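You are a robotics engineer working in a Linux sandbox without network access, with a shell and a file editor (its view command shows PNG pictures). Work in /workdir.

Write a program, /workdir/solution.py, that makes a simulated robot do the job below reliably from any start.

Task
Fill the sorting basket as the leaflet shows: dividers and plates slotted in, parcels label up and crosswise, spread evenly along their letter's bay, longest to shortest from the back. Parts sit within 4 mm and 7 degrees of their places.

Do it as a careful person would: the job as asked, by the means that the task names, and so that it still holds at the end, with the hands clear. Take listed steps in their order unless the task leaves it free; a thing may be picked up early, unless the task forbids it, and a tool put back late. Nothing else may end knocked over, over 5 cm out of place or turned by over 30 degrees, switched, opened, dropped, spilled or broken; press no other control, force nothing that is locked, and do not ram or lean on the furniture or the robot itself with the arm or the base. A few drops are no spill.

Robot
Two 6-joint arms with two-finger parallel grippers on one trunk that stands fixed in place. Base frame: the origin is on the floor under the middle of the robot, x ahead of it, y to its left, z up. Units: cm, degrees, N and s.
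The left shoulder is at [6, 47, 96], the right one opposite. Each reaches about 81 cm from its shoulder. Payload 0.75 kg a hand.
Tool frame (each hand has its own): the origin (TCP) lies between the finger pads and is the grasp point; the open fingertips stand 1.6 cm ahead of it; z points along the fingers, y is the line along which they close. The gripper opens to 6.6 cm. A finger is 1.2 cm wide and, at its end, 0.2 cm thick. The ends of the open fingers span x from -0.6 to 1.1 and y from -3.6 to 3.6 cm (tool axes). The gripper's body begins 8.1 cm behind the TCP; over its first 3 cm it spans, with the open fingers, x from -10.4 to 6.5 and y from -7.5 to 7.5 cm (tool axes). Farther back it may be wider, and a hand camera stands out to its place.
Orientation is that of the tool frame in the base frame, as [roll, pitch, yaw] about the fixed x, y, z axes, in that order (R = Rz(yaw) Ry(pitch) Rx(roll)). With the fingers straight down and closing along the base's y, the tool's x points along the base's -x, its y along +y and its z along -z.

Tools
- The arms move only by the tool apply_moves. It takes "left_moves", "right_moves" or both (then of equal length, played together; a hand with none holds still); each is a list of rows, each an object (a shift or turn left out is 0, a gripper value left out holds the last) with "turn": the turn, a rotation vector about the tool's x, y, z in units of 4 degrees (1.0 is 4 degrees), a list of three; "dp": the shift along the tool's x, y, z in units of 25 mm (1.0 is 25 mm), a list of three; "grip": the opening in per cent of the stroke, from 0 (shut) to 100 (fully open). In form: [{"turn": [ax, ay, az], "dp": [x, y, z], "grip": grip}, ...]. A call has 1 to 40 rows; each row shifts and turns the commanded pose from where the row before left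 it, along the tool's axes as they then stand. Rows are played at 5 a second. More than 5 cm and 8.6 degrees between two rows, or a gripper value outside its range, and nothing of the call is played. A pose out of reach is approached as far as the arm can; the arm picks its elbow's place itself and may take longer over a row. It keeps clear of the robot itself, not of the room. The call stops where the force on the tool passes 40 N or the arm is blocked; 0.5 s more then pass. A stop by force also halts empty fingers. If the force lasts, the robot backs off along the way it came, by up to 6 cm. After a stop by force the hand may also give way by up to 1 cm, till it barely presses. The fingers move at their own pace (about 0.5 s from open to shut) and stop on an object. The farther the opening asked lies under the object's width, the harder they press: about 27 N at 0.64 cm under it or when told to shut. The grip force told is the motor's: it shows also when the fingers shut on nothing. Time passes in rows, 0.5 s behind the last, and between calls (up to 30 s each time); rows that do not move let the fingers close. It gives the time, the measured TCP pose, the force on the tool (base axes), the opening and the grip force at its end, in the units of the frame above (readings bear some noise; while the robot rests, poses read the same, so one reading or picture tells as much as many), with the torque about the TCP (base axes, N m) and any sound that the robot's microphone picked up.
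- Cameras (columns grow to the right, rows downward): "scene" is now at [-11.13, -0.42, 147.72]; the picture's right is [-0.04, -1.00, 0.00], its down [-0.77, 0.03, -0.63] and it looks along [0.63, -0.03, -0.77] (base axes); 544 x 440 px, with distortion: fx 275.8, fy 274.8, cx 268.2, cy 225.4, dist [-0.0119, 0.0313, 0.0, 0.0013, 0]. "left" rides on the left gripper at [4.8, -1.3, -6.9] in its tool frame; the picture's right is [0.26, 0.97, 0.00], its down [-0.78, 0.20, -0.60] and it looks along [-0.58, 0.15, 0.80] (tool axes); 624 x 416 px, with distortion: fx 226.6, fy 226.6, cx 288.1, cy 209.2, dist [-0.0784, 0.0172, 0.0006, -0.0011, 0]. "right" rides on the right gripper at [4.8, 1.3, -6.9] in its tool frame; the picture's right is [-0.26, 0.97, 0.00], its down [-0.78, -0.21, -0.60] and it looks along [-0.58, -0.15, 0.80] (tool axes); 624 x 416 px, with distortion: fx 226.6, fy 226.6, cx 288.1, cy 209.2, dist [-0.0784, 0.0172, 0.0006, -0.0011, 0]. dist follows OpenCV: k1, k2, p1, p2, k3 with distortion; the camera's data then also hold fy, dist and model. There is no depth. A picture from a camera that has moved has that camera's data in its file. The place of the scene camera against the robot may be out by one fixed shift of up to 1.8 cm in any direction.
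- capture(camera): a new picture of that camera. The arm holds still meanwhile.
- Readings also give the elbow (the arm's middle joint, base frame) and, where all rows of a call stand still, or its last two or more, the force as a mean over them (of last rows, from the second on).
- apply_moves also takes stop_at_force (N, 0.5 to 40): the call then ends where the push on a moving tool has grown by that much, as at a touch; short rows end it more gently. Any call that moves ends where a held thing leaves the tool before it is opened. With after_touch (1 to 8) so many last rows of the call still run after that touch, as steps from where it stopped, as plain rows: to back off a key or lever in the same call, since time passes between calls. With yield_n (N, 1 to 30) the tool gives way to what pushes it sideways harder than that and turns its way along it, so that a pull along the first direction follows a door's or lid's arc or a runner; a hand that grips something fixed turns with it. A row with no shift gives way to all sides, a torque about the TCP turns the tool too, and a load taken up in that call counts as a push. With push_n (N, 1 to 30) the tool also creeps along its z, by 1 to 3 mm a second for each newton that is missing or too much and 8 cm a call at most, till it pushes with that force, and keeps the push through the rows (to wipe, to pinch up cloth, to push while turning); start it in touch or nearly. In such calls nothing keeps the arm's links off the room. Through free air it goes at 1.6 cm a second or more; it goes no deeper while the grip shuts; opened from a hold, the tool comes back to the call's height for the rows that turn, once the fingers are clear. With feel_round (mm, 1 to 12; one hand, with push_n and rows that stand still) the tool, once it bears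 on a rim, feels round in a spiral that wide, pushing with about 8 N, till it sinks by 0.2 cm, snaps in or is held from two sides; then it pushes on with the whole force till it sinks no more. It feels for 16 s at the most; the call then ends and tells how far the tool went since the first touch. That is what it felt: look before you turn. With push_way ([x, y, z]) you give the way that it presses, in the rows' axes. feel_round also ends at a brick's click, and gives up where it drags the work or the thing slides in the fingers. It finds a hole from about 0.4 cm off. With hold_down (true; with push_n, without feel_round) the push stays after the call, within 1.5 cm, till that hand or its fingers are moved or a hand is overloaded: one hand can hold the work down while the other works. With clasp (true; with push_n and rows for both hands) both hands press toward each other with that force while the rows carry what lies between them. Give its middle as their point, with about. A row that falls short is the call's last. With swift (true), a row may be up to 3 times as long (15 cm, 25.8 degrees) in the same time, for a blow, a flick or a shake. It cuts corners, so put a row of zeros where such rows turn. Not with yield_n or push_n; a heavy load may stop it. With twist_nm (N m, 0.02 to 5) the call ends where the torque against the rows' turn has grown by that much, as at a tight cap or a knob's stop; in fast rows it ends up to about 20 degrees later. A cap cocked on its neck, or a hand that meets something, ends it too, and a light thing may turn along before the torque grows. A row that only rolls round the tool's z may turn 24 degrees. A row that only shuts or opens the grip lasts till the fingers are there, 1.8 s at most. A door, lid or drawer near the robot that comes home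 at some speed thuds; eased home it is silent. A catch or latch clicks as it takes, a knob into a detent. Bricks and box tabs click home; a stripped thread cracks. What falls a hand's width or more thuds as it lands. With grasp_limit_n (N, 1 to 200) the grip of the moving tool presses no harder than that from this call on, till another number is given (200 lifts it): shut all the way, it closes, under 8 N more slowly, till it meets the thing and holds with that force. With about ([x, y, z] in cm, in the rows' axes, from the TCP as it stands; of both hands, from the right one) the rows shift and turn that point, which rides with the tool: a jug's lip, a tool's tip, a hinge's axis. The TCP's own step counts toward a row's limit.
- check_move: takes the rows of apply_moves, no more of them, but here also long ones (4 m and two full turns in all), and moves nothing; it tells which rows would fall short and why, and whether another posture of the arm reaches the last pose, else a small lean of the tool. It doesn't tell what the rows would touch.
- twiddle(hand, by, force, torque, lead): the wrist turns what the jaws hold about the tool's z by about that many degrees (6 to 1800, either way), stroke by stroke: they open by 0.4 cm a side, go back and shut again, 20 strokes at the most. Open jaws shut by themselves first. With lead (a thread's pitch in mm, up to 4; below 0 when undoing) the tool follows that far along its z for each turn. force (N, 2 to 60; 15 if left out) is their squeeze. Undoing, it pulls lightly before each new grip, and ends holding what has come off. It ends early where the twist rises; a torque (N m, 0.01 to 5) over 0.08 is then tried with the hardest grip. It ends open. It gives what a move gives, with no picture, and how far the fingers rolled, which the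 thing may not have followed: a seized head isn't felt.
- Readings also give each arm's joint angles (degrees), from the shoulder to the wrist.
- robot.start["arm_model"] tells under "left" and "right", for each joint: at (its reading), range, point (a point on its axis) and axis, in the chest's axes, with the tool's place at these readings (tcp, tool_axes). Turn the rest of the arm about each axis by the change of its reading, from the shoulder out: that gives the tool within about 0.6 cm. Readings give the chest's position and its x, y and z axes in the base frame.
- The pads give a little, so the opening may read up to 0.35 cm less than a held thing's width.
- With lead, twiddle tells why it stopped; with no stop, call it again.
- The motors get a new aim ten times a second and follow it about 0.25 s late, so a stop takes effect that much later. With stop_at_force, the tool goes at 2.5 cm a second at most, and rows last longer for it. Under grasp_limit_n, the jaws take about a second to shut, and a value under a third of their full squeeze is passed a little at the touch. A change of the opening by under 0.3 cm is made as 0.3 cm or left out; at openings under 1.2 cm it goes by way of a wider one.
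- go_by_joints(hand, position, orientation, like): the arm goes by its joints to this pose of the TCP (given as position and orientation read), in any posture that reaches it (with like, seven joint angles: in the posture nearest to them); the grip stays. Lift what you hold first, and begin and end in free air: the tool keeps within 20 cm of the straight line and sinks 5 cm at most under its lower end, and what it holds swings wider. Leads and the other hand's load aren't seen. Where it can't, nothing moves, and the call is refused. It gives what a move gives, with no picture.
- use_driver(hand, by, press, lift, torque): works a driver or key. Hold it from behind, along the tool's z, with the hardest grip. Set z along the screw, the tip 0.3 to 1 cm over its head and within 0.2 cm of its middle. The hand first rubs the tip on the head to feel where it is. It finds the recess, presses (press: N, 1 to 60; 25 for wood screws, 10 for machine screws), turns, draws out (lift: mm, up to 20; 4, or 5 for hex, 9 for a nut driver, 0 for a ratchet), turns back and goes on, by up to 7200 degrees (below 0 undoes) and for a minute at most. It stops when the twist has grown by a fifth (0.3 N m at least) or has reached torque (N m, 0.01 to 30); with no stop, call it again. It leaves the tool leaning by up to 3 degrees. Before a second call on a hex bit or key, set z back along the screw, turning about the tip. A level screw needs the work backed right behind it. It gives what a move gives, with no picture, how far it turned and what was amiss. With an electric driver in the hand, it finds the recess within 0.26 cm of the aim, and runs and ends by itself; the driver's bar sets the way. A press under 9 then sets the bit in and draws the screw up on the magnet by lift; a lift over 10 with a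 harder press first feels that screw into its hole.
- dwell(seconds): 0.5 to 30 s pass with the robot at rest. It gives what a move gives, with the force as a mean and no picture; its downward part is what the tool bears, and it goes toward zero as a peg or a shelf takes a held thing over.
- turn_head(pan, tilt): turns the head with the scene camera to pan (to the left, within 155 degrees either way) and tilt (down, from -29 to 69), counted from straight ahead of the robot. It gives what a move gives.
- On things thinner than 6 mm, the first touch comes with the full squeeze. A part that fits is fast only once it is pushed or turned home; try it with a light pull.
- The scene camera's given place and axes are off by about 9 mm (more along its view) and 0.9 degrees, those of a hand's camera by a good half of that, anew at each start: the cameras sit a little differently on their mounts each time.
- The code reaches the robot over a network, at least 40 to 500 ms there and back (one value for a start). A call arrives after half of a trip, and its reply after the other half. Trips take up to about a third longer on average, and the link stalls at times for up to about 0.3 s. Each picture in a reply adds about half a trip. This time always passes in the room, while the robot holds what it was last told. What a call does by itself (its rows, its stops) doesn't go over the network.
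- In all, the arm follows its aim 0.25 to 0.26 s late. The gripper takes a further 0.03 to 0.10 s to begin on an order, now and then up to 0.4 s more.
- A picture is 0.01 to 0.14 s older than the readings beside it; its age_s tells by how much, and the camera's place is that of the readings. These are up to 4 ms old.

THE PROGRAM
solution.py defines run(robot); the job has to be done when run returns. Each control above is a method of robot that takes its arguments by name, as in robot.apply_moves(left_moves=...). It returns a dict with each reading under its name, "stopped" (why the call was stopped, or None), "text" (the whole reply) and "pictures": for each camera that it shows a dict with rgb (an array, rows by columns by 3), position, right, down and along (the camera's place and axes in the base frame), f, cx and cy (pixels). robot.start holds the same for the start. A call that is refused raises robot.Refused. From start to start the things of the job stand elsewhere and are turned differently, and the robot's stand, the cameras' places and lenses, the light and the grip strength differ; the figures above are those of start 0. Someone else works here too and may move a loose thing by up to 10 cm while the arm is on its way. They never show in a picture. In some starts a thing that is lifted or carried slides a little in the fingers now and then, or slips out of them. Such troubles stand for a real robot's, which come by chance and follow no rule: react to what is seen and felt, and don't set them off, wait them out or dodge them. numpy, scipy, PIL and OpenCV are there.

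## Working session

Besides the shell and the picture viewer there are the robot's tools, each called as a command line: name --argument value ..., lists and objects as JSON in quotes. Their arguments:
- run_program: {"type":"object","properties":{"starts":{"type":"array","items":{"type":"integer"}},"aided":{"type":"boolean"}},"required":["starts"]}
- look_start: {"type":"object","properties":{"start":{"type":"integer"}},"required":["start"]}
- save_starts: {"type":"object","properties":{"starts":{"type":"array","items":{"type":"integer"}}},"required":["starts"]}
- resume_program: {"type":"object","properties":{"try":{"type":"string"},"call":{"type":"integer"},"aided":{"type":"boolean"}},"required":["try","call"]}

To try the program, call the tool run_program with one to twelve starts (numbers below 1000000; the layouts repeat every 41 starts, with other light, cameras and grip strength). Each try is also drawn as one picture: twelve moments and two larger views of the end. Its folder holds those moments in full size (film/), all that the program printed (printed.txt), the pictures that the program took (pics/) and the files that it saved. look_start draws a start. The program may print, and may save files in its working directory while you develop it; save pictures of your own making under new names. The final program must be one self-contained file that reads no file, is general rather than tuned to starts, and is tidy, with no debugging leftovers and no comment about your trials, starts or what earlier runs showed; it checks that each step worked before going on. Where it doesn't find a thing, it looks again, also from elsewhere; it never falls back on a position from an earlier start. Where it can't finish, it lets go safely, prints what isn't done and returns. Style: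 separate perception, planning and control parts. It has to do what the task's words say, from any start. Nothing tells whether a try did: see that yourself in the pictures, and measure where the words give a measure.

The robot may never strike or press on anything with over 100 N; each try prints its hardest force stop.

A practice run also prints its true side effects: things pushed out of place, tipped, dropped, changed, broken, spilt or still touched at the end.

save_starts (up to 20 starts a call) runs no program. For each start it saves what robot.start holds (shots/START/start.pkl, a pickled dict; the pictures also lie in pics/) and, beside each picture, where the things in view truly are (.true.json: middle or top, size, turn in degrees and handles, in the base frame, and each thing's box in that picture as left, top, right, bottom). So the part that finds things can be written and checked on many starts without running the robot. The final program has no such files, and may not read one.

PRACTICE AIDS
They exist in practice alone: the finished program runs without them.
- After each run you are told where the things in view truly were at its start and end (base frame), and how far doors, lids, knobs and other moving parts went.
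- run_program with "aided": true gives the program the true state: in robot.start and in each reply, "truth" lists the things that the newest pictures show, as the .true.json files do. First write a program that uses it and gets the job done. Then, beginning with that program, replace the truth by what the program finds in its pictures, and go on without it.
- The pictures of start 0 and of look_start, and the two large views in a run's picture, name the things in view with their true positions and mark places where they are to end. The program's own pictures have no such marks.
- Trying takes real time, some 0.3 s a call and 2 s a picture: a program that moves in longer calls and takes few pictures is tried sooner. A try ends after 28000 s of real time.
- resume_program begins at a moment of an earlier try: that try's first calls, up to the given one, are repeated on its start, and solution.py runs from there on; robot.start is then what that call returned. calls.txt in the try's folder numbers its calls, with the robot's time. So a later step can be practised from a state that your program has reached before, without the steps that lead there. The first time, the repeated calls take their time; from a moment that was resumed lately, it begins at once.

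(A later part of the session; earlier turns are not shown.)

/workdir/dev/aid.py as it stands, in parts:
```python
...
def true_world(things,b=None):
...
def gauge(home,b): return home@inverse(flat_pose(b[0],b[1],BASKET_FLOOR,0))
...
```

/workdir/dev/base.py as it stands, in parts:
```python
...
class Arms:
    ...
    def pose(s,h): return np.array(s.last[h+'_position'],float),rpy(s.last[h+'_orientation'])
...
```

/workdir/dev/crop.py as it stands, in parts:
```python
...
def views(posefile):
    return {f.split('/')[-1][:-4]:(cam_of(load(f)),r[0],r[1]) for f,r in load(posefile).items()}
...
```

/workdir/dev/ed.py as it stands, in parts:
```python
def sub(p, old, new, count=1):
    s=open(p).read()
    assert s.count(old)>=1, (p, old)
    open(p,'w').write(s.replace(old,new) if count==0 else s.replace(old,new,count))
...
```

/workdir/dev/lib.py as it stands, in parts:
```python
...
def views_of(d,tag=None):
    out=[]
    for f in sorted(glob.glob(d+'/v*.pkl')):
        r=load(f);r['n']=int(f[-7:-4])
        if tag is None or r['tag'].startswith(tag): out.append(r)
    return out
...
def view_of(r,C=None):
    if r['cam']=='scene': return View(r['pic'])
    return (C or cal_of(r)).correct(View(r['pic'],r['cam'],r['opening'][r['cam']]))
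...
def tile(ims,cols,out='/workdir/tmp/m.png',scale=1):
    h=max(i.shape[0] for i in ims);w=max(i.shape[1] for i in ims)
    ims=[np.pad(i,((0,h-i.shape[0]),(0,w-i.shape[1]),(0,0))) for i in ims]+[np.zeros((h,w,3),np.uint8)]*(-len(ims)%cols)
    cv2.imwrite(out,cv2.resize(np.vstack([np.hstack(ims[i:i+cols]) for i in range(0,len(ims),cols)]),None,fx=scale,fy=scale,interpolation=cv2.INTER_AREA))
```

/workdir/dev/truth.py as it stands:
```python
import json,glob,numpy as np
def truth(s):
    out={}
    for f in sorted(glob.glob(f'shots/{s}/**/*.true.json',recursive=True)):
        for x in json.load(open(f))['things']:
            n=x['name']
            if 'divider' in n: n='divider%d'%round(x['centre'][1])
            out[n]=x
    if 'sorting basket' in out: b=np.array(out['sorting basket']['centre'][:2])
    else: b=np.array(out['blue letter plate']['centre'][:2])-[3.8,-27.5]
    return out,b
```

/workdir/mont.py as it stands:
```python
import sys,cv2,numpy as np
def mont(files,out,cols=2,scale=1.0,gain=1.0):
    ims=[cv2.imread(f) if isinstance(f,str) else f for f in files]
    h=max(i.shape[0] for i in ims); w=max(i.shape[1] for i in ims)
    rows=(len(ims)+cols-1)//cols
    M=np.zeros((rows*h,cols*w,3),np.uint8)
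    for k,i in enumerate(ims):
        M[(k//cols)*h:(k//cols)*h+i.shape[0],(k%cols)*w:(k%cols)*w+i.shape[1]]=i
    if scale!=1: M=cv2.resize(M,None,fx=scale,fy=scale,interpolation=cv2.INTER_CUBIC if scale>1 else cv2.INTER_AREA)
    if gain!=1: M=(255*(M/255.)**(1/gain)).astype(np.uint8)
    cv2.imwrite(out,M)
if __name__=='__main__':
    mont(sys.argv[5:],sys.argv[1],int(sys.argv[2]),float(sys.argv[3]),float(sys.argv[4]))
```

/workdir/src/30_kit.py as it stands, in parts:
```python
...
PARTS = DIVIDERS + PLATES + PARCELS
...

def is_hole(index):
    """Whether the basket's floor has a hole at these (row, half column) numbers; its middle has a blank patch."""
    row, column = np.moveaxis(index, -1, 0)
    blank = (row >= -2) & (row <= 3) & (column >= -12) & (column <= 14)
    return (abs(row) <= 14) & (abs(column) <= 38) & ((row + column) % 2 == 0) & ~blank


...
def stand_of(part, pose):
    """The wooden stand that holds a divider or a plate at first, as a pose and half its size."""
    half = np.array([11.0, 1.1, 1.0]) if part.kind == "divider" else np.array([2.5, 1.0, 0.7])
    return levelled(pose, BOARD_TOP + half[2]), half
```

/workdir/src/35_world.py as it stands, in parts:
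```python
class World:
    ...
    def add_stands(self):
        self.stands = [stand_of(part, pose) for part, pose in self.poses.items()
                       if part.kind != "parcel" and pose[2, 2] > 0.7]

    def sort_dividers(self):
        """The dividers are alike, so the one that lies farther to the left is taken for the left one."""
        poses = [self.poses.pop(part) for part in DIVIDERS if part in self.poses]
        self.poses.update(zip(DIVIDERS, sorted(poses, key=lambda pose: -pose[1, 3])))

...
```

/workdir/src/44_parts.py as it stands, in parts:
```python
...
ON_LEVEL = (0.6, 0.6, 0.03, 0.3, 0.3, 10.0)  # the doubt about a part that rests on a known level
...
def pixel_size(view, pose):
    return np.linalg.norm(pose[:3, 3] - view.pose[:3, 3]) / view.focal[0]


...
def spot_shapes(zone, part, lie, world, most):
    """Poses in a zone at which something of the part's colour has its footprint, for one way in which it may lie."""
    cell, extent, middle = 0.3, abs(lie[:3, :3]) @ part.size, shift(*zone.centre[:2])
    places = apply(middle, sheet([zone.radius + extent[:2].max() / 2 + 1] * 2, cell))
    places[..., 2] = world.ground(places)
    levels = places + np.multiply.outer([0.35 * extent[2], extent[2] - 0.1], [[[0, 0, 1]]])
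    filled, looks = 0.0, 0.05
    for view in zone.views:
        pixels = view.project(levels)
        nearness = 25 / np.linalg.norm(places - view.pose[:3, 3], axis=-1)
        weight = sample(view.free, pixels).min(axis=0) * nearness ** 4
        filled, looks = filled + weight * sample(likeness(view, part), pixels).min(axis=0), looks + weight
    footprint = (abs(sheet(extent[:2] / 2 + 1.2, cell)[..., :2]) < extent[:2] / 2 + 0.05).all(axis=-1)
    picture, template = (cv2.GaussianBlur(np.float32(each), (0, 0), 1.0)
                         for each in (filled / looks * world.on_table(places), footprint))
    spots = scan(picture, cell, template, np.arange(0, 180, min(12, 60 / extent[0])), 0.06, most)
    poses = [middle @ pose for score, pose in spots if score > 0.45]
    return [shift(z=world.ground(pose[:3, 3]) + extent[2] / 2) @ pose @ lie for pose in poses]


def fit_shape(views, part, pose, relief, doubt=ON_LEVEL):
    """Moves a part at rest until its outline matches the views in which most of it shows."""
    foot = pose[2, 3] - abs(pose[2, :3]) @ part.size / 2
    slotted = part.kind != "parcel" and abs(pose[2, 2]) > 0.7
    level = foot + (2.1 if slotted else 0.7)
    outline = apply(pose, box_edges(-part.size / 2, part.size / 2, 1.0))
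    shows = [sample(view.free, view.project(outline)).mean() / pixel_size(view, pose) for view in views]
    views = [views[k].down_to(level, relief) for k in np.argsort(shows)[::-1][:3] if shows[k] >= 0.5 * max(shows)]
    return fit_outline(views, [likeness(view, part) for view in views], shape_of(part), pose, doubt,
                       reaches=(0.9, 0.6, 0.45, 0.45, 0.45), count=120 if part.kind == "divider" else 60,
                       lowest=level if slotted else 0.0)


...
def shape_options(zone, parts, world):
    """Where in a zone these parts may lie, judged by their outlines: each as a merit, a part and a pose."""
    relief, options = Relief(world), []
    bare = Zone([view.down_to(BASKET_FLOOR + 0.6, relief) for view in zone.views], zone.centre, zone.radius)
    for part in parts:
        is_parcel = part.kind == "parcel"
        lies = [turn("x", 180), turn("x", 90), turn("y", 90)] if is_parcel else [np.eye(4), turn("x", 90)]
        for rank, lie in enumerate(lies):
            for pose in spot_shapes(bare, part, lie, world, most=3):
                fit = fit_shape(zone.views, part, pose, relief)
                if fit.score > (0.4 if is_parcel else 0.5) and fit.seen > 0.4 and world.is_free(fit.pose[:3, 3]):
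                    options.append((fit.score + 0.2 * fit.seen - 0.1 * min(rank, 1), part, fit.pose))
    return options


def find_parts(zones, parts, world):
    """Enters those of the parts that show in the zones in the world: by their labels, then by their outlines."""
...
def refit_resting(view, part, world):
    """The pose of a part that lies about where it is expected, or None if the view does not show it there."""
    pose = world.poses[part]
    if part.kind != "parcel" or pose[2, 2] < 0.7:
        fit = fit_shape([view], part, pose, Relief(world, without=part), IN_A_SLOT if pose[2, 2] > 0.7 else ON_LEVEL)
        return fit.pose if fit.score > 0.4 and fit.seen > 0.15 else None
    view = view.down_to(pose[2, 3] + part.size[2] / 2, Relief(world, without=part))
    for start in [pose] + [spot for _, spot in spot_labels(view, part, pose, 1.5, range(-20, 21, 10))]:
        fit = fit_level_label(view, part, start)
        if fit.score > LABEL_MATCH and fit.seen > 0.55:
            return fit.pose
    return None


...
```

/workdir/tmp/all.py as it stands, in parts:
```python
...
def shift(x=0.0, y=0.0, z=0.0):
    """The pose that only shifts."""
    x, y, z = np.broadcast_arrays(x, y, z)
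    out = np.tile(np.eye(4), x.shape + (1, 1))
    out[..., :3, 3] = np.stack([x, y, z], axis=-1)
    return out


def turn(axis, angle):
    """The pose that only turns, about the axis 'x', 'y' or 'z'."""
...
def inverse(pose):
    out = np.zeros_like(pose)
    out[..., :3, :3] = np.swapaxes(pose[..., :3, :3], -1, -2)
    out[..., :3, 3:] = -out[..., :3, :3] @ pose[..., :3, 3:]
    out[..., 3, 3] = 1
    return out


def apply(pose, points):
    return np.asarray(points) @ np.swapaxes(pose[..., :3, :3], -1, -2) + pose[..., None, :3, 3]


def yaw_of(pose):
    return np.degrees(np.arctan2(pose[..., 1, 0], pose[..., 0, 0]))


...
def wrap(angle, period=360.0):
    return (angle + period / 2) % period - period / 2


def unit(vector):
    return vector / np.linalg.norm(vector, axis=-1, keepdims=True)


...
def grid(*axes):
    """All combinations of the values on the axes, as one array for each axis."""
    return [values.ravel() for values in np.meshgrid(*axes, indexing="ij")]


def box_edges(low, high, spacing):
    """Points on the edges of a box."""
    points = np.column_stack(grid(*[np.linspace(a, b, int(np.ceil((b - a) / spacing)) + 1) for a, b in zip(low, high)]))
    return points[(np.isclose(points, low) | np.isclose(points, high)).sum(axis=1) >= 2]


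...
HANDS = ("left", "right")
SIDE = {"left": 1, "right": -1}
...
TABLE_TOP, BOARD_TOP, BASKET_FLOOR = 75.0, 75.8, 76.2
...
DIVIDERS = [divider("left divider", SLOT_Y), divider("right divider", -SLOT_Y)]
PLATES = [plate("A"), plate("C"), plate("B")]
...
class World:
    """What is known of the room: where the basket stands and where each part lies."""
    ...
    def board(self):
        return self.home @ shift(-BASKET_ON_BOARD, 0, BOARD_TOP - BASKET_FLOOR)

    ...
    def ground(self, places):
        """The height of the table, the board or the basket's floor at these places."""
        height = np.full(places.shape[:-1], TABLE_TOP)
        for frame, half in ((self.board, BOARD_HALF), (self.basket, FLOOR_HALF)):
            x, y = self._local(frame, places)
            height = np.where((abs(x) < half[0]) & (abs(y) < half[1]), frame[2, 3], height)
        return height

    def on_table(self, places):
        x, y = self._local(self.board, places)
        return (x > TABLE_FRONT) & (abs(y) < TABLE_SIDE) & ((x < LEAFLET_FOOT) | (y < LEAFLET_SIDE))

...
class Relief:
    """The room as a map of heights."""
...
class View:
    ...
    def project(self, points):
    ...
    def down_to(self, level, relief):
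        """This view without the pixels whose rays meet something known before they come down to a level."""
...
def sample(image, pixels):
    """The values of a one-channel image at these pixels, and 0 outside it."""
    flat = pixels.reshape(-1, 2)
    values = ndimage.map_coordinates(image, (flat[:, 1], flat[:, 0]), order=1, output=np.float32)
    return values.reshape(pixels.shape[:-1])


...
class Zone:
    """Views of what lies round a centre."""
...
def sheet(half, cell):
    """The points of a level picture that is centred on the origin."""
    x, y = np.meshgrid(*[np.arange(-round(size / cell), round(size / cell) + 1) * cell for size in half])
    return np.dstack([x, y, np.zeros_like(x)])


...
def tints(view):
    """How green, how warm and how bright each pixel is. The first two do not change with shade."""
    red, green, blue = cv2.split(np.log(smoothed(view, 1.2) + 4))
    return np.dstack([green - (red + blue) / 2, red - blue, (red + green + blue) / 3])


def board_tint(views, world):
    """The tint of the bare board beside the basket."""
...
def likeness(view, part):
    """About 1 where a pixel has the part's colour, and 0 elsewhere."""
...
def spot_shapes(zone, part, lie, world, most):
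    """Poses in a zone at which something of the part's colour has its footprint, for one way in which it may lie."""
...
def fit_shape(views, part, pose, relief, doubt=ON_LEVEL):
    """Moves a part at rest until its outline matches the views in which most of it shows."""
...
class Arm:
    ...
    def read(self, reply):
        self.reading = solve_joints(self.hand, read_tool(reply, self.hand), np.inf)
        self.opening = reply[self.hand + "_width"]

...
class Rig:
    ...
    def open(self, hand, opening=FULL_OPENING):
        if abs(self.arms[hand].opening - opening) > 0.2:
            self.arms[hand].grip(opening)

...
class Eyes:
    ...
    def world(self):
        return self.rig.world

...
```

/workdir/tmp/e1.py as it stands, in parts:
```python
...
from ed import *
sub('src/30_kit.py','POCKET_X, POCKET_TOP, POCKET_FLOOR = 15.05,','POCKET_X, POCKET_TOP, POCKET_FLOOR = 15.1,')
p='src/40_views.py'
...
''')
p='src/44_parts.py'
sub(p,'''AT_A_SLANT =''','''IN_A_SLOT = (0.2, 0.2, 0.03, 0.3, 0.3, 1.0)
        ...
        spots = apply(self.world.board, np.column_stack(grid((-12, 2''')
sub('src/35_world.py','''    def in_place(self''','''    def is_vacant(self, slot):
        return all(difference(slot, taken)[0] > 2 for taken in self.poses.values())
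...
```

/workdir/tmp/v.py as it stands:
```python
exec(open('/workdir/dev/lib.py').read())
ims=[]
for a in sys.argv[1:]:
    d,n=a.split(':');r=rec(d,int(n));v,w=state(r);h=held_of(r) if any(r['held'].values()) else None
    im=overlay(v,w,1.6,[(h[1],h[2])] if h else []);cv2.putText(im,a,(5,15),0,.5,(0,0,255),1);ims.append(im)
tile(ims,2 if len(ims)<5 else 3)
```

View /workdir/runs/019_start4/film.png

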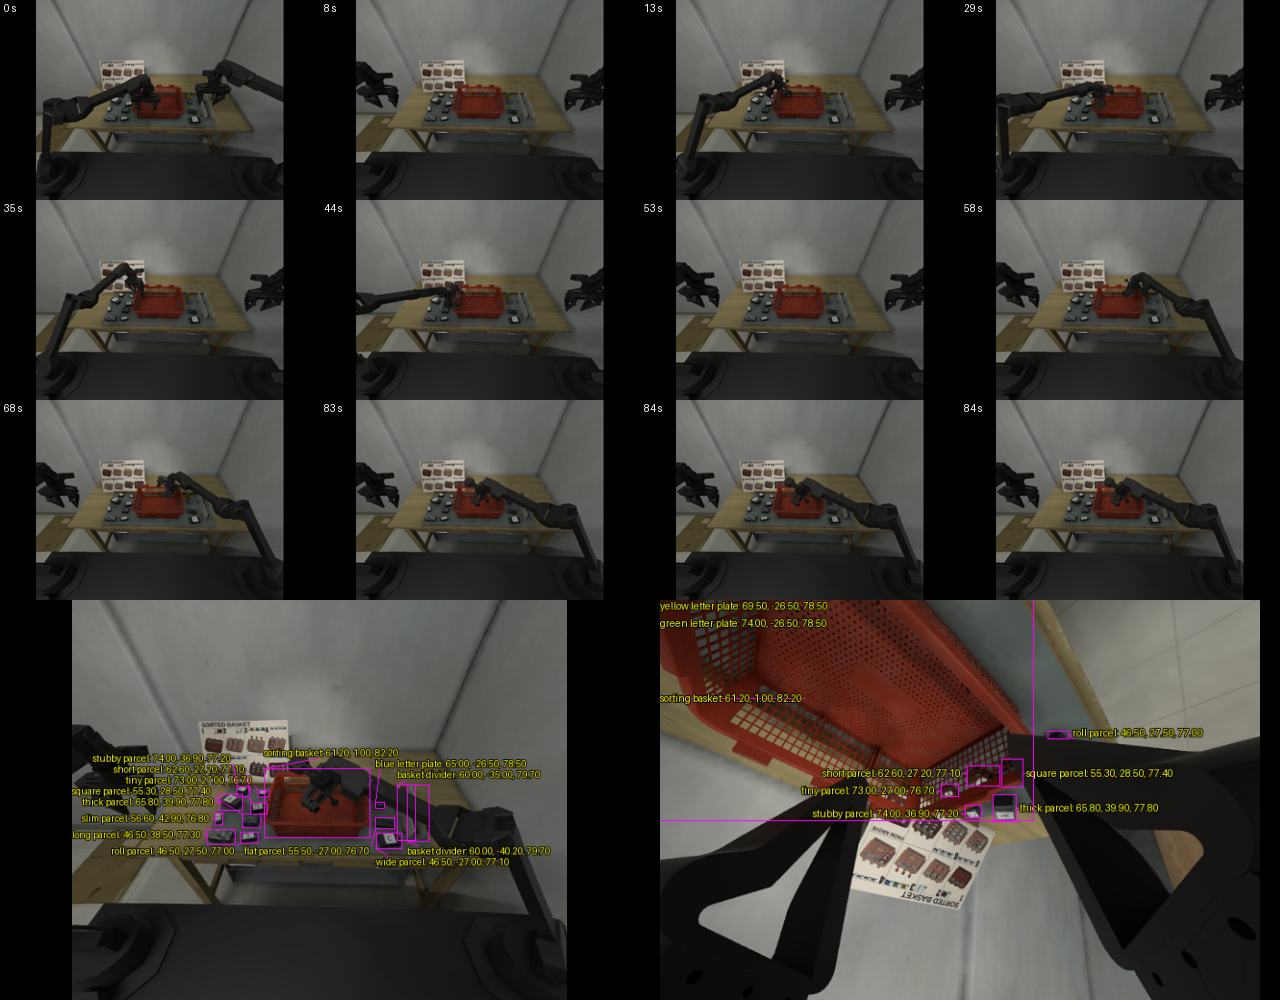

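```bash
cd /workdir && head -4 runs/018_start10/log.txt; grep -h "^survey" runs/01[6789]*/log.txt; python3 tmp/v.py 019_start10:{14,15,16,17,18,19}
```

```text
home [56.54  6.96] 0.9624021840274564 t=101 real 68 call 35 v14
survey t=140 real 178 call 58 v25 missing ['left divider', 'right divider']
  SEARCH left divider [74.34  7.26 75.8 ] t=140 real 178 call 58 v25
  SEARCHED [ 55.72 -34.47  79.69   0.05  -0.04   0.93] truth-est [0.31 0.22 0.01] yaw 0 tilt 0 (est tilt 0) t=395 real 354 call 141 v61
survey t=121 real 190 call 56 v25 missing []
survey t=147 real 208 call 55 v25 missing ['plate A']
survey t=133 real 201 call 57 v25 missing []
survey t=127 real 195 call 55 v25 missing []
survey t=132 real 178 call 56 v25 missing ['plate B']
survey t=148 real 197 call 55 v25 missing ['plate A']
survey t=144 real 171 call 55 v25 missing []
survey t=140 real 178 call 58 v25 missing ['left divider', 'right divider']
survey t=121 real 161 call 56 v25 missing []
survey t=143 real 179 call 57 v25 missing []
survey t=136 real 167 call 55 v25 missing []
survey t=131 real 200 call 56 v25 missing ['plate B']
survey t=144 real 205 call 58 v25 missing ['left divider', 'right divider']
survey t=122 real 183 call 56 v25 missing []
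survey t=130 real 205 call 56 v25 missing []
survey t=138 real 206 call 56 v25 missing []
```

View /workdir/tmp/m.png

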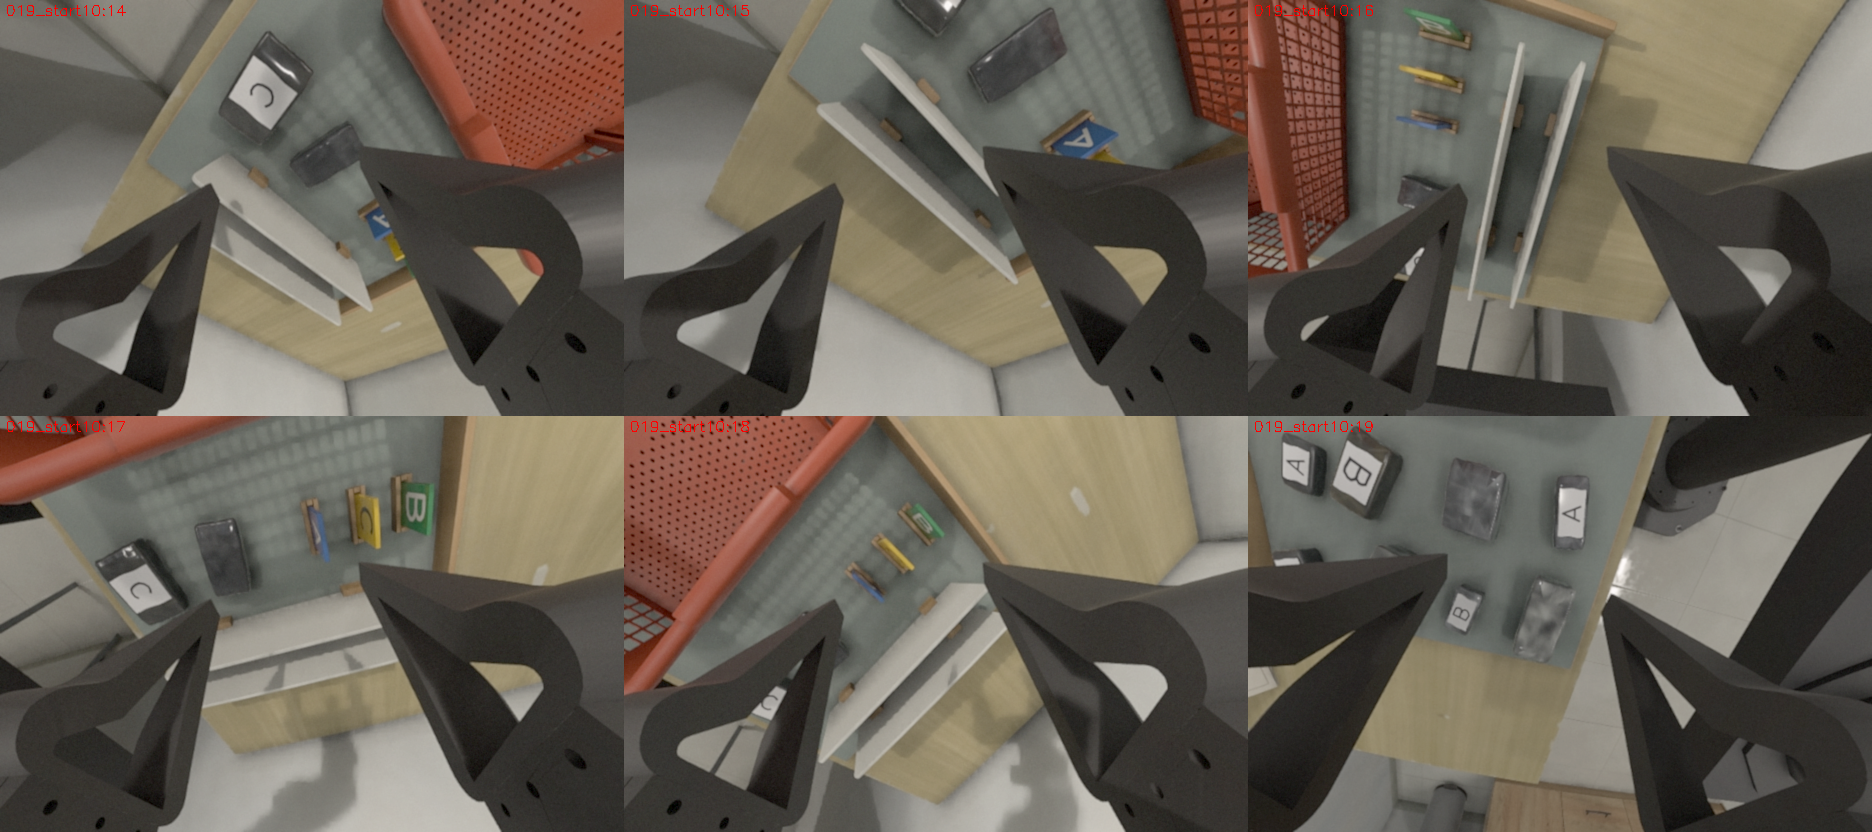

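```bash
cd /workdir && cat > tmp/sv.py <<'E'
exec(open('/workdir/dev/lib.py').read())
def survey_of(d):
    R=[r for r in views_of(d,'survey')];r0=R[-1];w=World(r0['home']);zones=[]
    T={}
    for r in views_of(d)[:len(R)+16]:
        for t in r['truth'] or []: T[(t['name'],round(t['centre'][1]/3) if 'divider' in t['name'] else 0)]=t
    s=int(d.split('start')[1]);b=truth(s%41 if s>=40 else s)[1];G=gauge(r0['home'],b);tw=true_world(T.values(),b)
    for hand in HANDS[::-1]:
        V=[view_of(r) for r in R if r['cam']==hand];t=board_tint(V,w)
        for v in V: v.board_tint=t
        zones.append(Zone(V,(w.board@shift(0,34*SIDE[hand]))[:3,3],26.0))
    return w,zones,{p:G@q for p,q in tw.poses.items()}
if __name__=='__main__':
  for d in sys.argv[1:]:
    w,zones,T=survey_of('/workdir/runs/'+d);z=zones[0];relief=Relief(w)
    bare=Zone([v.down_to(BASKET_FLOOR+.6,relief) for v in z.views],z.centre,z.radius)
    print(d,z.views[0].board_tint)
    for p in DIVIDERS[:1]+PLATES:
        sp=spot_shapes(bare,p,np.eye(4),w,3);out=[]
        for q in sp:
            f=fit_shape(z.views,p,q,relief);e=min([(T[k]-f.pose)[:2,3] for k in T if k.kind==p.kind and (k is p or p.kind=='divider')],key=np.linalg.norm)
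            out.append('%s s%.2f v%.2f'%(e,f.score,f.seen))
        tr=[fit_shape(z.views,p,T[k],relief) for k in T if k.kind==p.kind and (k is p or p.kind=='divider')]
        print('  ',p.name,out,'TRUE',['%.2f %.2f'%(f.score,f.seen) for f in tr])
E
grep -l "missing \['" runs/01[6789]*/log.txt; python3 tmp/sv.py $(grep -l "missing \['" runs/01[679]*/log.txt | cut -d/ -f2)
```

```text
runs/016_start12/log.txt
runs/017_start0/log.txt
runs/017_start12/log.txt
runs/018_start10/log.txt
runs/019_start0/log.txt
runs/019_start10/log.txt
016_start12 [ 0.07 -0.13  4.36]
   left divider ['[-0.01  0.02] s0.86 v0.69', '[ 0.17 -0.05] s0.67 v0.81'] TRUE ['0.67 0.81', '0.85 0.70']
   plate A [] TRUE ['0.73 1.00']
   plate C ['[0.09 0.03] s0.93 v0.81'] TRUE ['0.93 0.80']
   plate B ['[0.01 0.03] s0.82 v1.00'] TRUE ['0.82 1.00']
017_start0 [ 0.07 -0.13  4.19]
   left divider ['[ 0.25 -0.06] s0.73 v0.75', '[ 0.04 -0.01] s0.59 v0.69', '[ 6.86 -0.07] s0.46 v0.65'] TRUE ['0.73 0.75', '0.59 0.69']
   plate A ['[0.06 0.01] s0.83 v1.00'] TRUE ['0.81 1.00']
   plate C ['[0.05 0.06] s0.83 v1.00'] TRUE ['0.85 1.00']
   plate B [] TRUE ['0.87 1.00']
017_start12 [ 0.07 -0.13  4.37]
   left divider ['[ 0.17 -0.01] s0.66 v0.81', '[-0.02  0.08] s0.82 v0.69'] TRUE ['0.66 0.81', '0.82 0.69']
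   plate A [] TRUE ['0.73 1.00']
   plate C ['[0.05 0.06] s0.90 v0.81'] TRUE ['0.90 0.81']
   plate B ['[-0.05  0.07] s0.87 v1.00'] TRUE ['0.86 1.00']
019_start0 [ 0.07 -0.13  4.15]
   left divider ['[ 19.75 -20.77] s0.05 v0.66', '[-0.03  0.03] s0.62 v0.80', '[-0.1  -0.07] s0.69 v0.64'] TRUE ['0.73 0.76', '0.62 0.80']
   plate A ['[0.09 0.04] s0.82 v1.00'] TRUE ['0.81 1.00']
   plate C ['[0.06 0.06] s0.82 v1.00'] TRUE ['0.85 1.00']
   plate B [] TRUE ['0.89 0.86']
019_start10 [0.08 0.05 4.17]
   left divider ['[19.8   3.77] s0.01 v0.68', '[20.13 -0.43] s0.03 v0.70', '[20.08  0.  ] s0.03 v0.51'] TRUE ['0.32 0.76', '0.67 0.91']
   plate A ['[-0.02  0.12] s0.67 v1.00'] TRUE ['0.66 1.00']
   plate C ['[-0.07  0.05] s0.81 v1.00'] TRUE ['0.81 1.00']
   plate B ['[-0.12  0.06] s0.77 v1.00'] TRUE ['0.75 1.00']
```

```bash
cd /workdir && cat > tmp/sv2.py <<'E'
exec(open('/workdir/tmp/sv.py').read().split('if __name__')[0])
ims=[]
for d,p in (('019_start10',DIVIDERS[0]),('019_start0',DIVIDERS[0])):
    w,zones,T=survey_of('/workdir/runs/'+d);z=zones[0]
    for v in z.views[:3]:
        ims.append(cv2.cvtColor((255*likeness(v,p)*(.4+.6*v.free)).astype(np.uint8),cv2.COLOR_GRAY2BGR))
    for v in z.views:
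        t=tints(v)-v.board_tint
        for k in DIVIDERS:
            x,zz=grid(np.arange(-12,12.1,1),(3.7,2,0));px=v.project(apply(T[k],np.column_stack([x,0*x,zz])));ok=sample(v.free,px)>.99
            if ok.sum()>5: print(d,k.name[:4],*[np.percentile(sample(t[...,c],px[ok]),[10,50,90]) for c in range(3)])
        x,y=grid(np.arange(22,32),np.arange(-50,-25));px=v.project(apply(w.board,np.column_stack([x,y,0*x-.8])));ok=sample(v.free,px)>.99
        if ok.sum()>5: print(d,'TABLE',*[np.percentile(sample(t[...,c],px[ok]),[10,50,90]) for c in range(3)])
tile(ims,3)
E
python3 tmp/sv2.py
```

```text
019_start10 left [-0.05 -0.05 -0.04] [0.07 0.09 0.1 ] [0.64 0.69 0.74]
019_start10 righ [-0.05 -0.04 -0.04] [0.08 0.09 0.1 ] [0.22 0.62 0.74]
019_start10 TABLE [-0.04  0.05  0.06] [0.12 0.47 0.6 ] [-0.11  0.46  0.71]
019_start10 left [-0.05 -0.05 -0.04] [0.06 0.07 0.08] [0.66 0.71 0.78]
019_start10 righ [-0.05 -0.04 -0.04] [0.07 0.08 0.09] [0.38 0.58 0.72]
019_start10 TABLE [0.04 0.05 0.06] [0.43 0.46 0.48] [0.34 0.37 0.41]
019_start10 left [-0.05 -0.05 -0.04] [0.05 0.06 0.08] [0.41 0.67 0.79]
019_start10 righ [-0.05 -0.05 -0.04] [0.06 0.08 0.09] [0.3  0.58 0.73]
019_start10 TABLE [0.03 0.04 0.05] [0.42 0.44 0.46] [0.46 0.48 0.51]
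019_start10 left [-0.05 -0.05 -0.04] [0.07 0.09 0.09] [0.63 0.68 0.76]
019_start10 righ [-0.05 -0.04 -0.04] [0.08 0.08 0.09] [0.06 0.59 0.72]
019_start10 TABLE [0.04 0.05 0.06] [0.45 0.47 0.5 ] [0.41 0.48 0.53]
019_start10 left [-0.05 -0.05 -0.04] [0.07 0.09 0.09] [0.67 0.74 0.81]
019_start10 righ [-0.05 -0.04 -0.04] [0.08 0.08 0.09] [0.13 0.67 0.79]
019_start10 TABLE [0.04 0.05 0.06] [0.43 0.46 0.48] [0.44 0.5  0.58]
019_start0 left [-0.05 -0.05 -0.04] [0.07 0.09 0.1 ] [0.35 0.38 0.67]
019_start0 righ [-0.05 -0.04 -0.03] [0.06 0.07 0.09] [0.26 0.33 0.77]
019_start0 TABLE [0.01 0.05 0.1 ] [0.43 0.47 0.54] [0.03 0.38 0.47]
019_start0 left [-0.04 -0.03 -0.02] [0.05 0.07 0.09] [-0.14  0.16  0.57]
019_start0 righ [-0.05 -0.04 -0.03] [0.06 0.07 0.08] [0.22 0.35 0.62]
019_start0 TABLE [0.05 0.05 0.06] [0.43 0.45 0.46] [0.1  0.14 0.17]
019_start0 left [-0.05 -0.04 -0.02] [0.06 0.07 0.09] [0.01 0.47 0.67]
019_start0 righ [-0.05 -0.04 -0.03] [0.06 0.07 0.09] [0.05 0.23 0.52]
019_start0 left [-0.05 -0.04 -0.03] [0.08 0.09 0.11] [0.34 0.39 0.7 ]
019_start0 righ [-0.05 -0.04 -0.03] [0.06 0.07 0.09] [0.16 0.25 0.6 ]
019_start0 left [-0.05 -0.04 -0.04] [0.08 0.1  0.11] [0.3  0.35 0.64]
019_start0 righ [-0.04 -0.04 -0.03] [0.07 0.08 0.1 ] [0.15 0.28 0.54]
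019_start0 TABLE [0.03 0.04 0.05] [0.4  0.43 0.45] [0.21 0.33 0.38]
```

View /workdir/tmp/m.png

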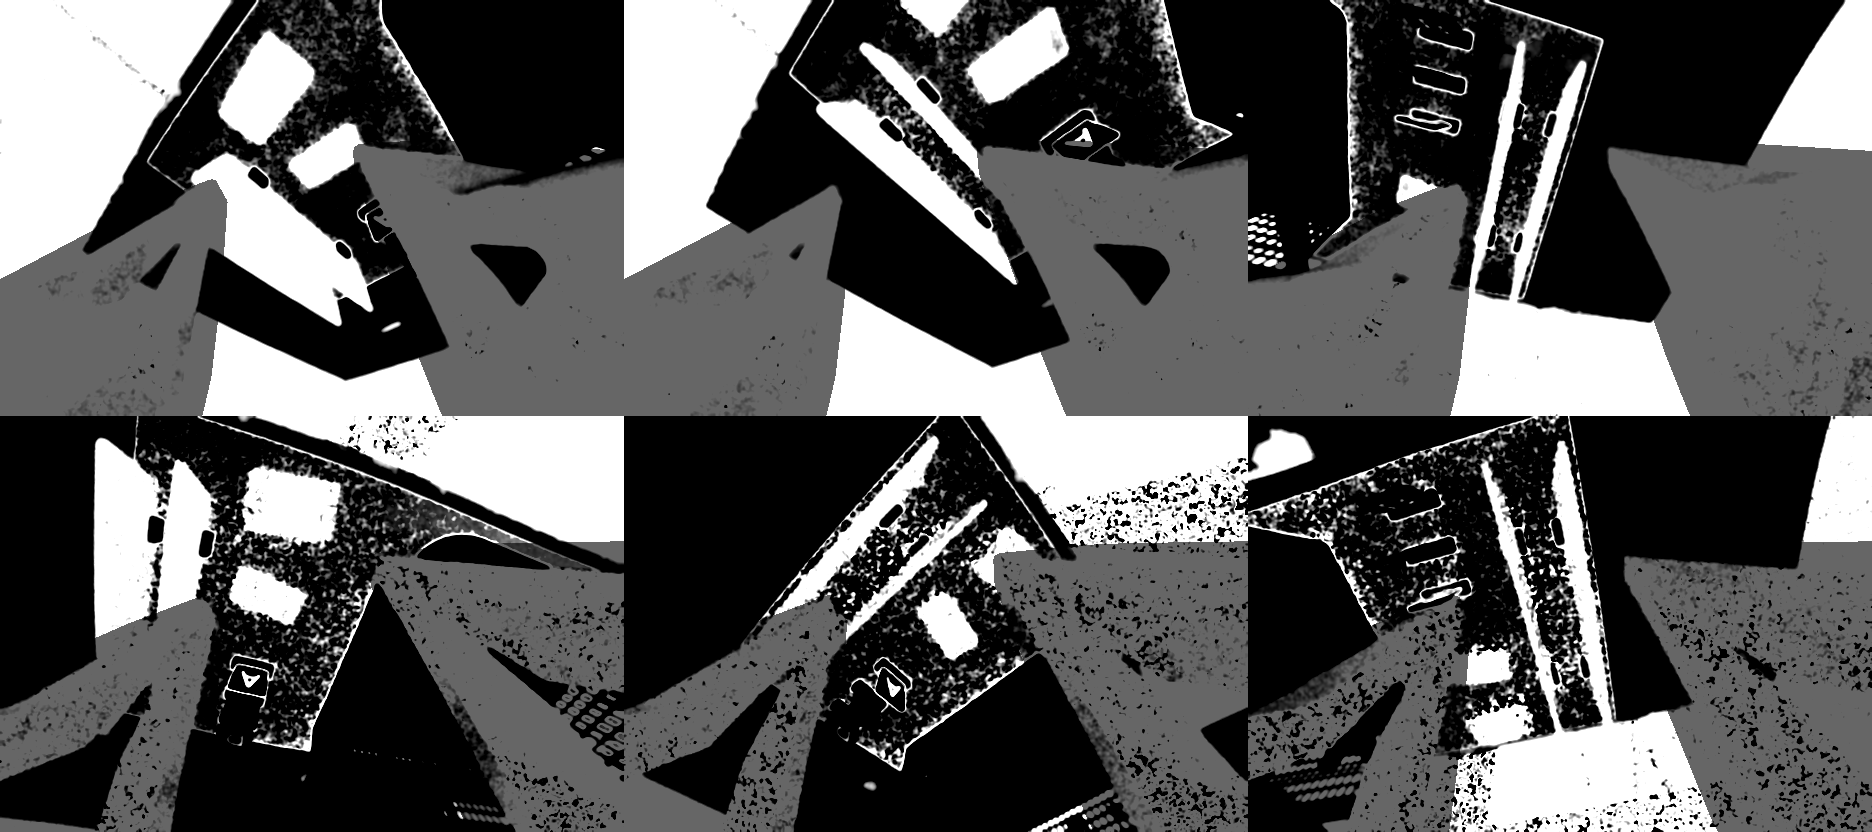

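```bash
cd /workdir && cat > tmp/sv3.py <<'E'
exec(open('/workdir/tmp/sv.py').read().split('if __name__')[0])
ims=[]
def pic(zone,part,lie,world,mode):
    cell, extent, middle = 0.3, abs(lie[:3, :3]) @ part.size, shift(*zone.centre[:2])
    places = apply(middle, sheet([zone.radius + 14.6] * 2, cell))
    places[..., 2] = world.ground(places)
    levels = places + np.multiply.outer([0.35 * extent[2], extent[2] - 0.1] if mode==0 else [.45*extent[2],.8*extent[2]], [[[0, 0, 1]]])
    filled, looks = 0.0, 0.05
    for view in zone.views:
        pixels = view.project(levels)
        nearness = 25 / np.linalg.norm(places - view.pose[:3, 3], axis=-1)
        weight = sample(view.free, pixels).min(axis=0) * nearness ** 4
        filled, looks = filled + weight * sample(likeness(view, part), pixels).min(axis=0), looks + weight
    f=filled/looks*world.on_table(places)
    return f if mode<2 else f**3
for mode in (0,1,2):
  for d,p in (('019_start10',DIVIDERS[0]),('019_start0',DIVIDERS[0]),('019_start0',PLATES[2]),('016_start12',PLATES[0])):
    w,zones,T=survey_of('/workdir/runs/'+d);z=zones[0];relief=Relief(w)
    bare=Zone([v.down_to(BASKET_FLOOR+.6,relief) for v in z.views],z.centre,z.radius)
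    ims.append(cv2.cvtColor((255*pic(bare,p,np.eye(4),w,mode)[50:-50]).astype(np.uint8),cv2.COLOR_GRAY2BGR))
tile(ims,4,scale=1.6)
E
python3 tmp/sv3.py
```

```text
(no output)
```

View /workdir/tmp/m.png

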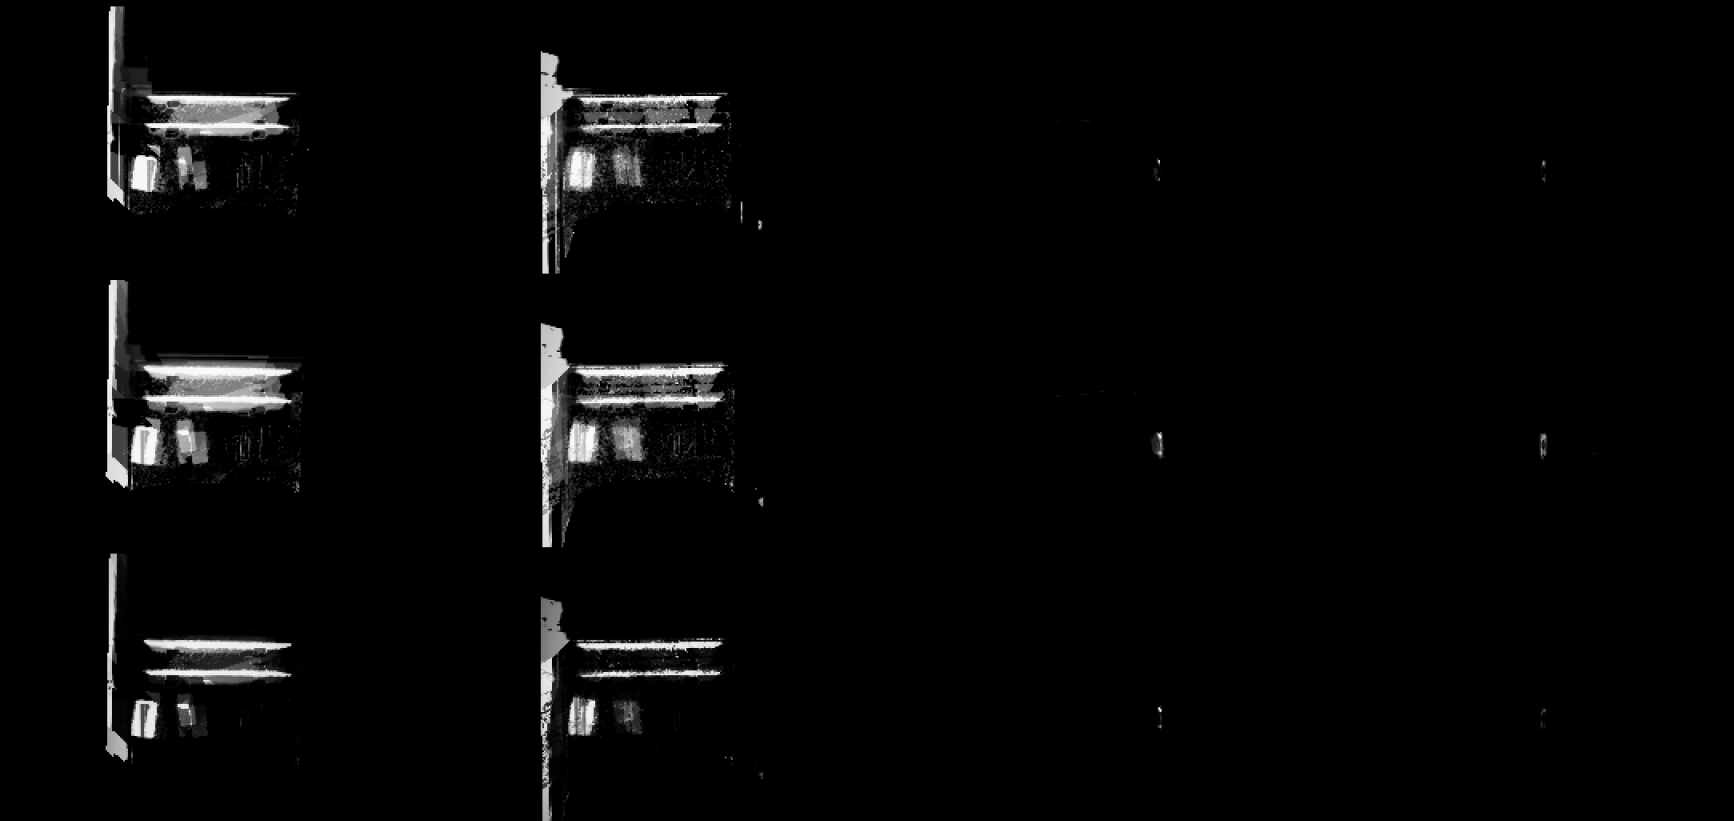

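```bash
cd /workdir && python3 - <<'E'
exec(open('dev/ed.py').read())
p='src/44_parts.py'
sub(p,"""    levels = places + np.multiply.outer([0.35 * extent[2], extent[2] - 0.1], [[[0, 0, 1]]])
    filled, looks = 0.0, 0.05
    for view in zone.views:
        pixels = view.project(levels)
        nearness = 25 / np.linalg.norm(places - view.pose[:3, 3], axis=-1)
        weight = sample(view.free, pixels).min(axis=0) * nearness ** 4
""","""    heights = (0.5 * extent[2], 0.82 * extent[2]) if is_upright(part, lie) else (0.35 * extent[2], extent[2] - 0.1)
    levels = places + np.multiply.outer(heights, [[[0, 0, 1]]])
    filled, looks = 0.0, 0.05
    for view in zone.views:
        pixels, rays = view.project(levels), levels[1] - view.pose[:3, 3]
        backed = world.on_table(levels[1] - heights[1] * rays / rays[..., 2:].clip(max=-1.0))
        weight = backed * sample(view.free, pixels).min(axis=0) * (25 / np.linalg.norm(rays, axis=-1)) ** 4
""")
sub(p,"""    slotted = part.kind != "parcel" and abs(pose[2, 2]) > 0.7
    level = foot + (2.1 if slotted else 0.7)
    outline = apply(pose, box_edges(-part.size / 2, part.size / 2, 1.0))
    shows = [sample(view.free, view.project(outline)).mean() / pixel_size(view, pose) for view in views]
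""","""    slotted = is_upright(part, pose)
    level = foot + (2.1 if slotted else 0.7)
    outline = apply(pose, box_edges(-part.size / 2, part.size / 2, 1.0))
    shows = [sample(view.free, view.project(outline)).mean() / pixel_size(view, pose) for view in views]
    if part.kind == "divider":  # seen from the side, it merges with its neighbour
        shows *= 1.4 - abs(unit(np.array([(view.pose - pose)[:3, 3] for view in views])) @ pose[:3, 1])
""")
sub(p,"for pose in spot_shapes(bare, part, lie, world, most=3):","for pose in spot_shapes(bare, part, lie, world, most=5 if part.kind == \"divider\" else 3):")
sub(p,"IN_A_SLOT if pose[2, 2] > 0.7 else ON_LEVEL","IN_A_SLOT if is_upright(part, pose) else ON_LEVEL")
sub('src/30_kit.py',"def is_hole(index):",'''def is_upright(part, pose):
    """Whether this is a divider or a plate that stands on its edge."""
    return part.kind != "parcel" and abs(pose[2, 2]) > 0.7


def is_hole(index):''')
sub('src/35_world.py',"""        self.stands = [stand_of(part, pose) for part, pose in self.poses.items()
                       if part.kind != "parcel" and pose[2, 2] > 0.7]""","""        self.stands = [stand_of(part, pose) for part, pose in self.poses.items() if is_upright(part, pose)]""")
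E
cat > tmp/sv4.py <<'E'
exec(open('/workdir/tmp/sv.py').read().split('if __name__')[0])
for d in sys.argv[1:]:
    w,zones,T=survey_of('/workdir/runs/'+d);t0=time.time();find_parts(zones,PARTS,w);w.sort_dividers();out=[]
    for p in PARTS:
        if p not in w.poses: out.append(p.name+' MISSING');continue
        if p not in T: continue
        e=(T[p]-w.poses[p])[:2,3];y=wrap(yaw_of(T[p])-yaw_of(w.poses[p]),180)
        if p.kind=='divider' or np.linalg.norm(e)>.25 or abs(y)>2.5: out.append('%s %s %.1f'%(p.name[:7],e,y))
    print(d,'%.0fs'%(time.time()-t0),out,flush=True)
E
(python3 tmp/sv4.py 016_start{0,7,12,20} 018_start{2,26} > tmp/a.txt 2>&1 & python3 tmp/sv4.py 019_start{0,10,15,22} 017_start{4,0} 018_start10 > tmp/b.txt 2>&1; wait); cat tmp/a.txt tmp/b.txt
```

```text
016_start0 43s ['left di [ 0.16 -0.12] 0.1', 'right d [ 0.14 -0.02] -0.0', 'thick p [ 0.26 -0.22] -0.1', 'tiny pa [ 0.28 -0.21] -0.3', 'long pa [ 0.24 -0.07] -0.2', 'slim pa [ 0.31 -0.08] -0.3']
016_start7 46s ['left di [ 0.08 -0.1 ] -0.0', 'right d [0.16 0.02] 0.0']
016_start12 47s ['left di [ 0.17 -0.05] 0.1', 'right d [0.09 0.03] -0.1']
016_start20 47s ['left di [ 1.18 41.46] 0.0', 'right d [-0.16  5.3 ] -0.1']
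018_start2 47s ['left di [-17.4  -20.44] 90.0', 'right d [ 0.21 -0.01] -0.2', 'plate B [0.08 0.03] 2.5']
018_start26 46s ['left di [-0.15 -0.14] -0.1', 'right d [0.1  0.03] 0.1', 'stubby  [-0.19 -0.42] 0.1']
019_start0 44s ['left di [-0.04 -0.07] 0.3', 'right d [0.02 0.04] 0.3', 'tiny pa [ 0.26 -0.09] -0.2', 'slim pa [0.27 0.01] -0.0']
019_start10 47s ['left di [0.21 5.37] 0.3', 'right divider MISSING']
019_start15 46s ['left di [ 0.   -0.06] -0.0', 'right d [-0.13  0.1 ] -0.1']
019_start22 43s ['left di [-0.08  0.07] 0.1', 'right d [0.29 0.03] 0.1']
017_start4 43s ['left di [-0.56  0.23] -0.1', 'right d [0.19 0.26] 0.1', 'plate A [-0.29  0.09] -0.2', 'plate C [-0.26  0.1 ] -0.6', 'plate B [-0.34  0.08] -0.3']
017_start0 43s ['left di [ 0.23 -0.06] 0.1', 'right d [0.12 0.05] 0.1', 'thick p [ 0.26 -0.2 ] 0.2', 'tiny pa [ 0.28 -0.18] -0.4', 'long pa [ 0.26 -0.07] -0.2', 'slim pa [ 0.31 -0.09] -0.2']
018_start10 40s ['left di [0.28 0.06] -0.1', 'right d [0.21 0.21] 0.3']
```

```bash
cd /workdir && cat > tmp/sv5.py <<'E'
exec(open('/workdir/tmp/sv.py').read().split('if __name__')[0])
for d in sys.argv[1:]:
    w,zones,T=survey_of('/workdir/runs/'+d);relief=Relief(w);p=DIVIDERS[0];out=[]
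    for z in zones:
        bare=Zone([v.down_to(BASKET_FLOOR+.6,relief) for v in z.views],z.centre,z.radius)
        for lie in (np.eye(4),turn('x',90)):
          for q in spot_shapes(bare,p,lie,w,5):
            f=fit_shape(z.views,p,q,relief);e=min([(T[k]-f.pose)[:2,3] for k in DIVIDERS],key=np.linalg.norm)
            if f.score>.3 or abs(e).max()<1: out.append('%s %s%s y%.0f s%.2f v%.2f'%('T' if abs(e).max()<1 else 'F','' if lie[2,2]>.5 else 'lying',(inverse(w.board)@f.pose)[:2,3].round(1),yaw_of(f.pose),f.score,f.seen))
    print(d,out,flush=True)
E
(python3 tmp/sv5.py 016_start{0,7,12,20} 018_start{2,26} > tmp/a.txt 2>&1 & python3 tmp/sv5.py 019_start{0,10,15,22} 017_start{4,0} 018_start10 > tmp/b.txt 2>&1; wait); cat tmp/a.txt tmp/b.txt
```

```text
016_start0 ['T [ -0.2 -35.9] y-1 s0.75 v0.95', 'T [ -0.1 -41.2] y179 s0.66 v0.84']
016_start7 ['T [ -0.1 -35.9] y0 s0.74 v0.54', 'T [ -0.2 -41.2] y0 s0.83 v0.53']
016_start12 ['T [ -0.2 -35.9] y-0 s0.67 v0.81', 'T [ -0.1 -41.2] y0 s0.82 v0.91']
016_start20 ['T [ -0.1 -36. ] y179 s0.66 v0.90', 'F [  0.2 -41.3] y179 s0.86 v0.67']
018_start2 ['F [ 17.4 -15.6] y90 s0.89 v0.75', 'T [ -0.2 -41.2] y0 s0.65 v0.91', 'T [ -0.3 -36.1] y-0 s0.60 v0.83', 'F [17.4 -9.4] y90 s0.67 v0.38', 'F [ 17.4 -12.3] y90 s0.71 v0.40']
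018_start26 ['T [  0.1 -35.9] y0 s0.83 v0.68', 'T [ -0.1 -41.2] y0 s0.83 v0.55']
019_start0 ['T [  0.  -35.9] y179 s0.73 v0.76', 'T [ -0.  -41.2] y179 s0.62 v0.80']
019_start10 ['T [ -0.4 -36. ] y1 s0.47 v0.69', 'T [ -0.3 -41.4] y1 s0.64 v0.95']
019_start15 ['T [  0.1 -41.3] y0 s0.79 v0.72', 'T [ -0.  -35.9] y0 s0.53 v0.85']
019_start22 ['T [  0.1 -36.1] y-0 s0.53 v0.93', 'T [ -0.3 -41.2] y180 s0.75 v0.83']
017_start4 ['T [  0.6 -36.2] y1 s0.65 v0.56', 'T [ -0.2 -41.5] y1 s0.86 v0.66']
017_start0 ['T [ -0.2 -35.9] y179 s0.73 v0.75', 'T [ -0.1 -41.2] y179 s0.65 v0.80']
018_start10 ['T [ -0.3 -36.1] y1 s0.50 v0.72', 'T [ -0.2 -41.4] y1 s0.59 v0.96']
```

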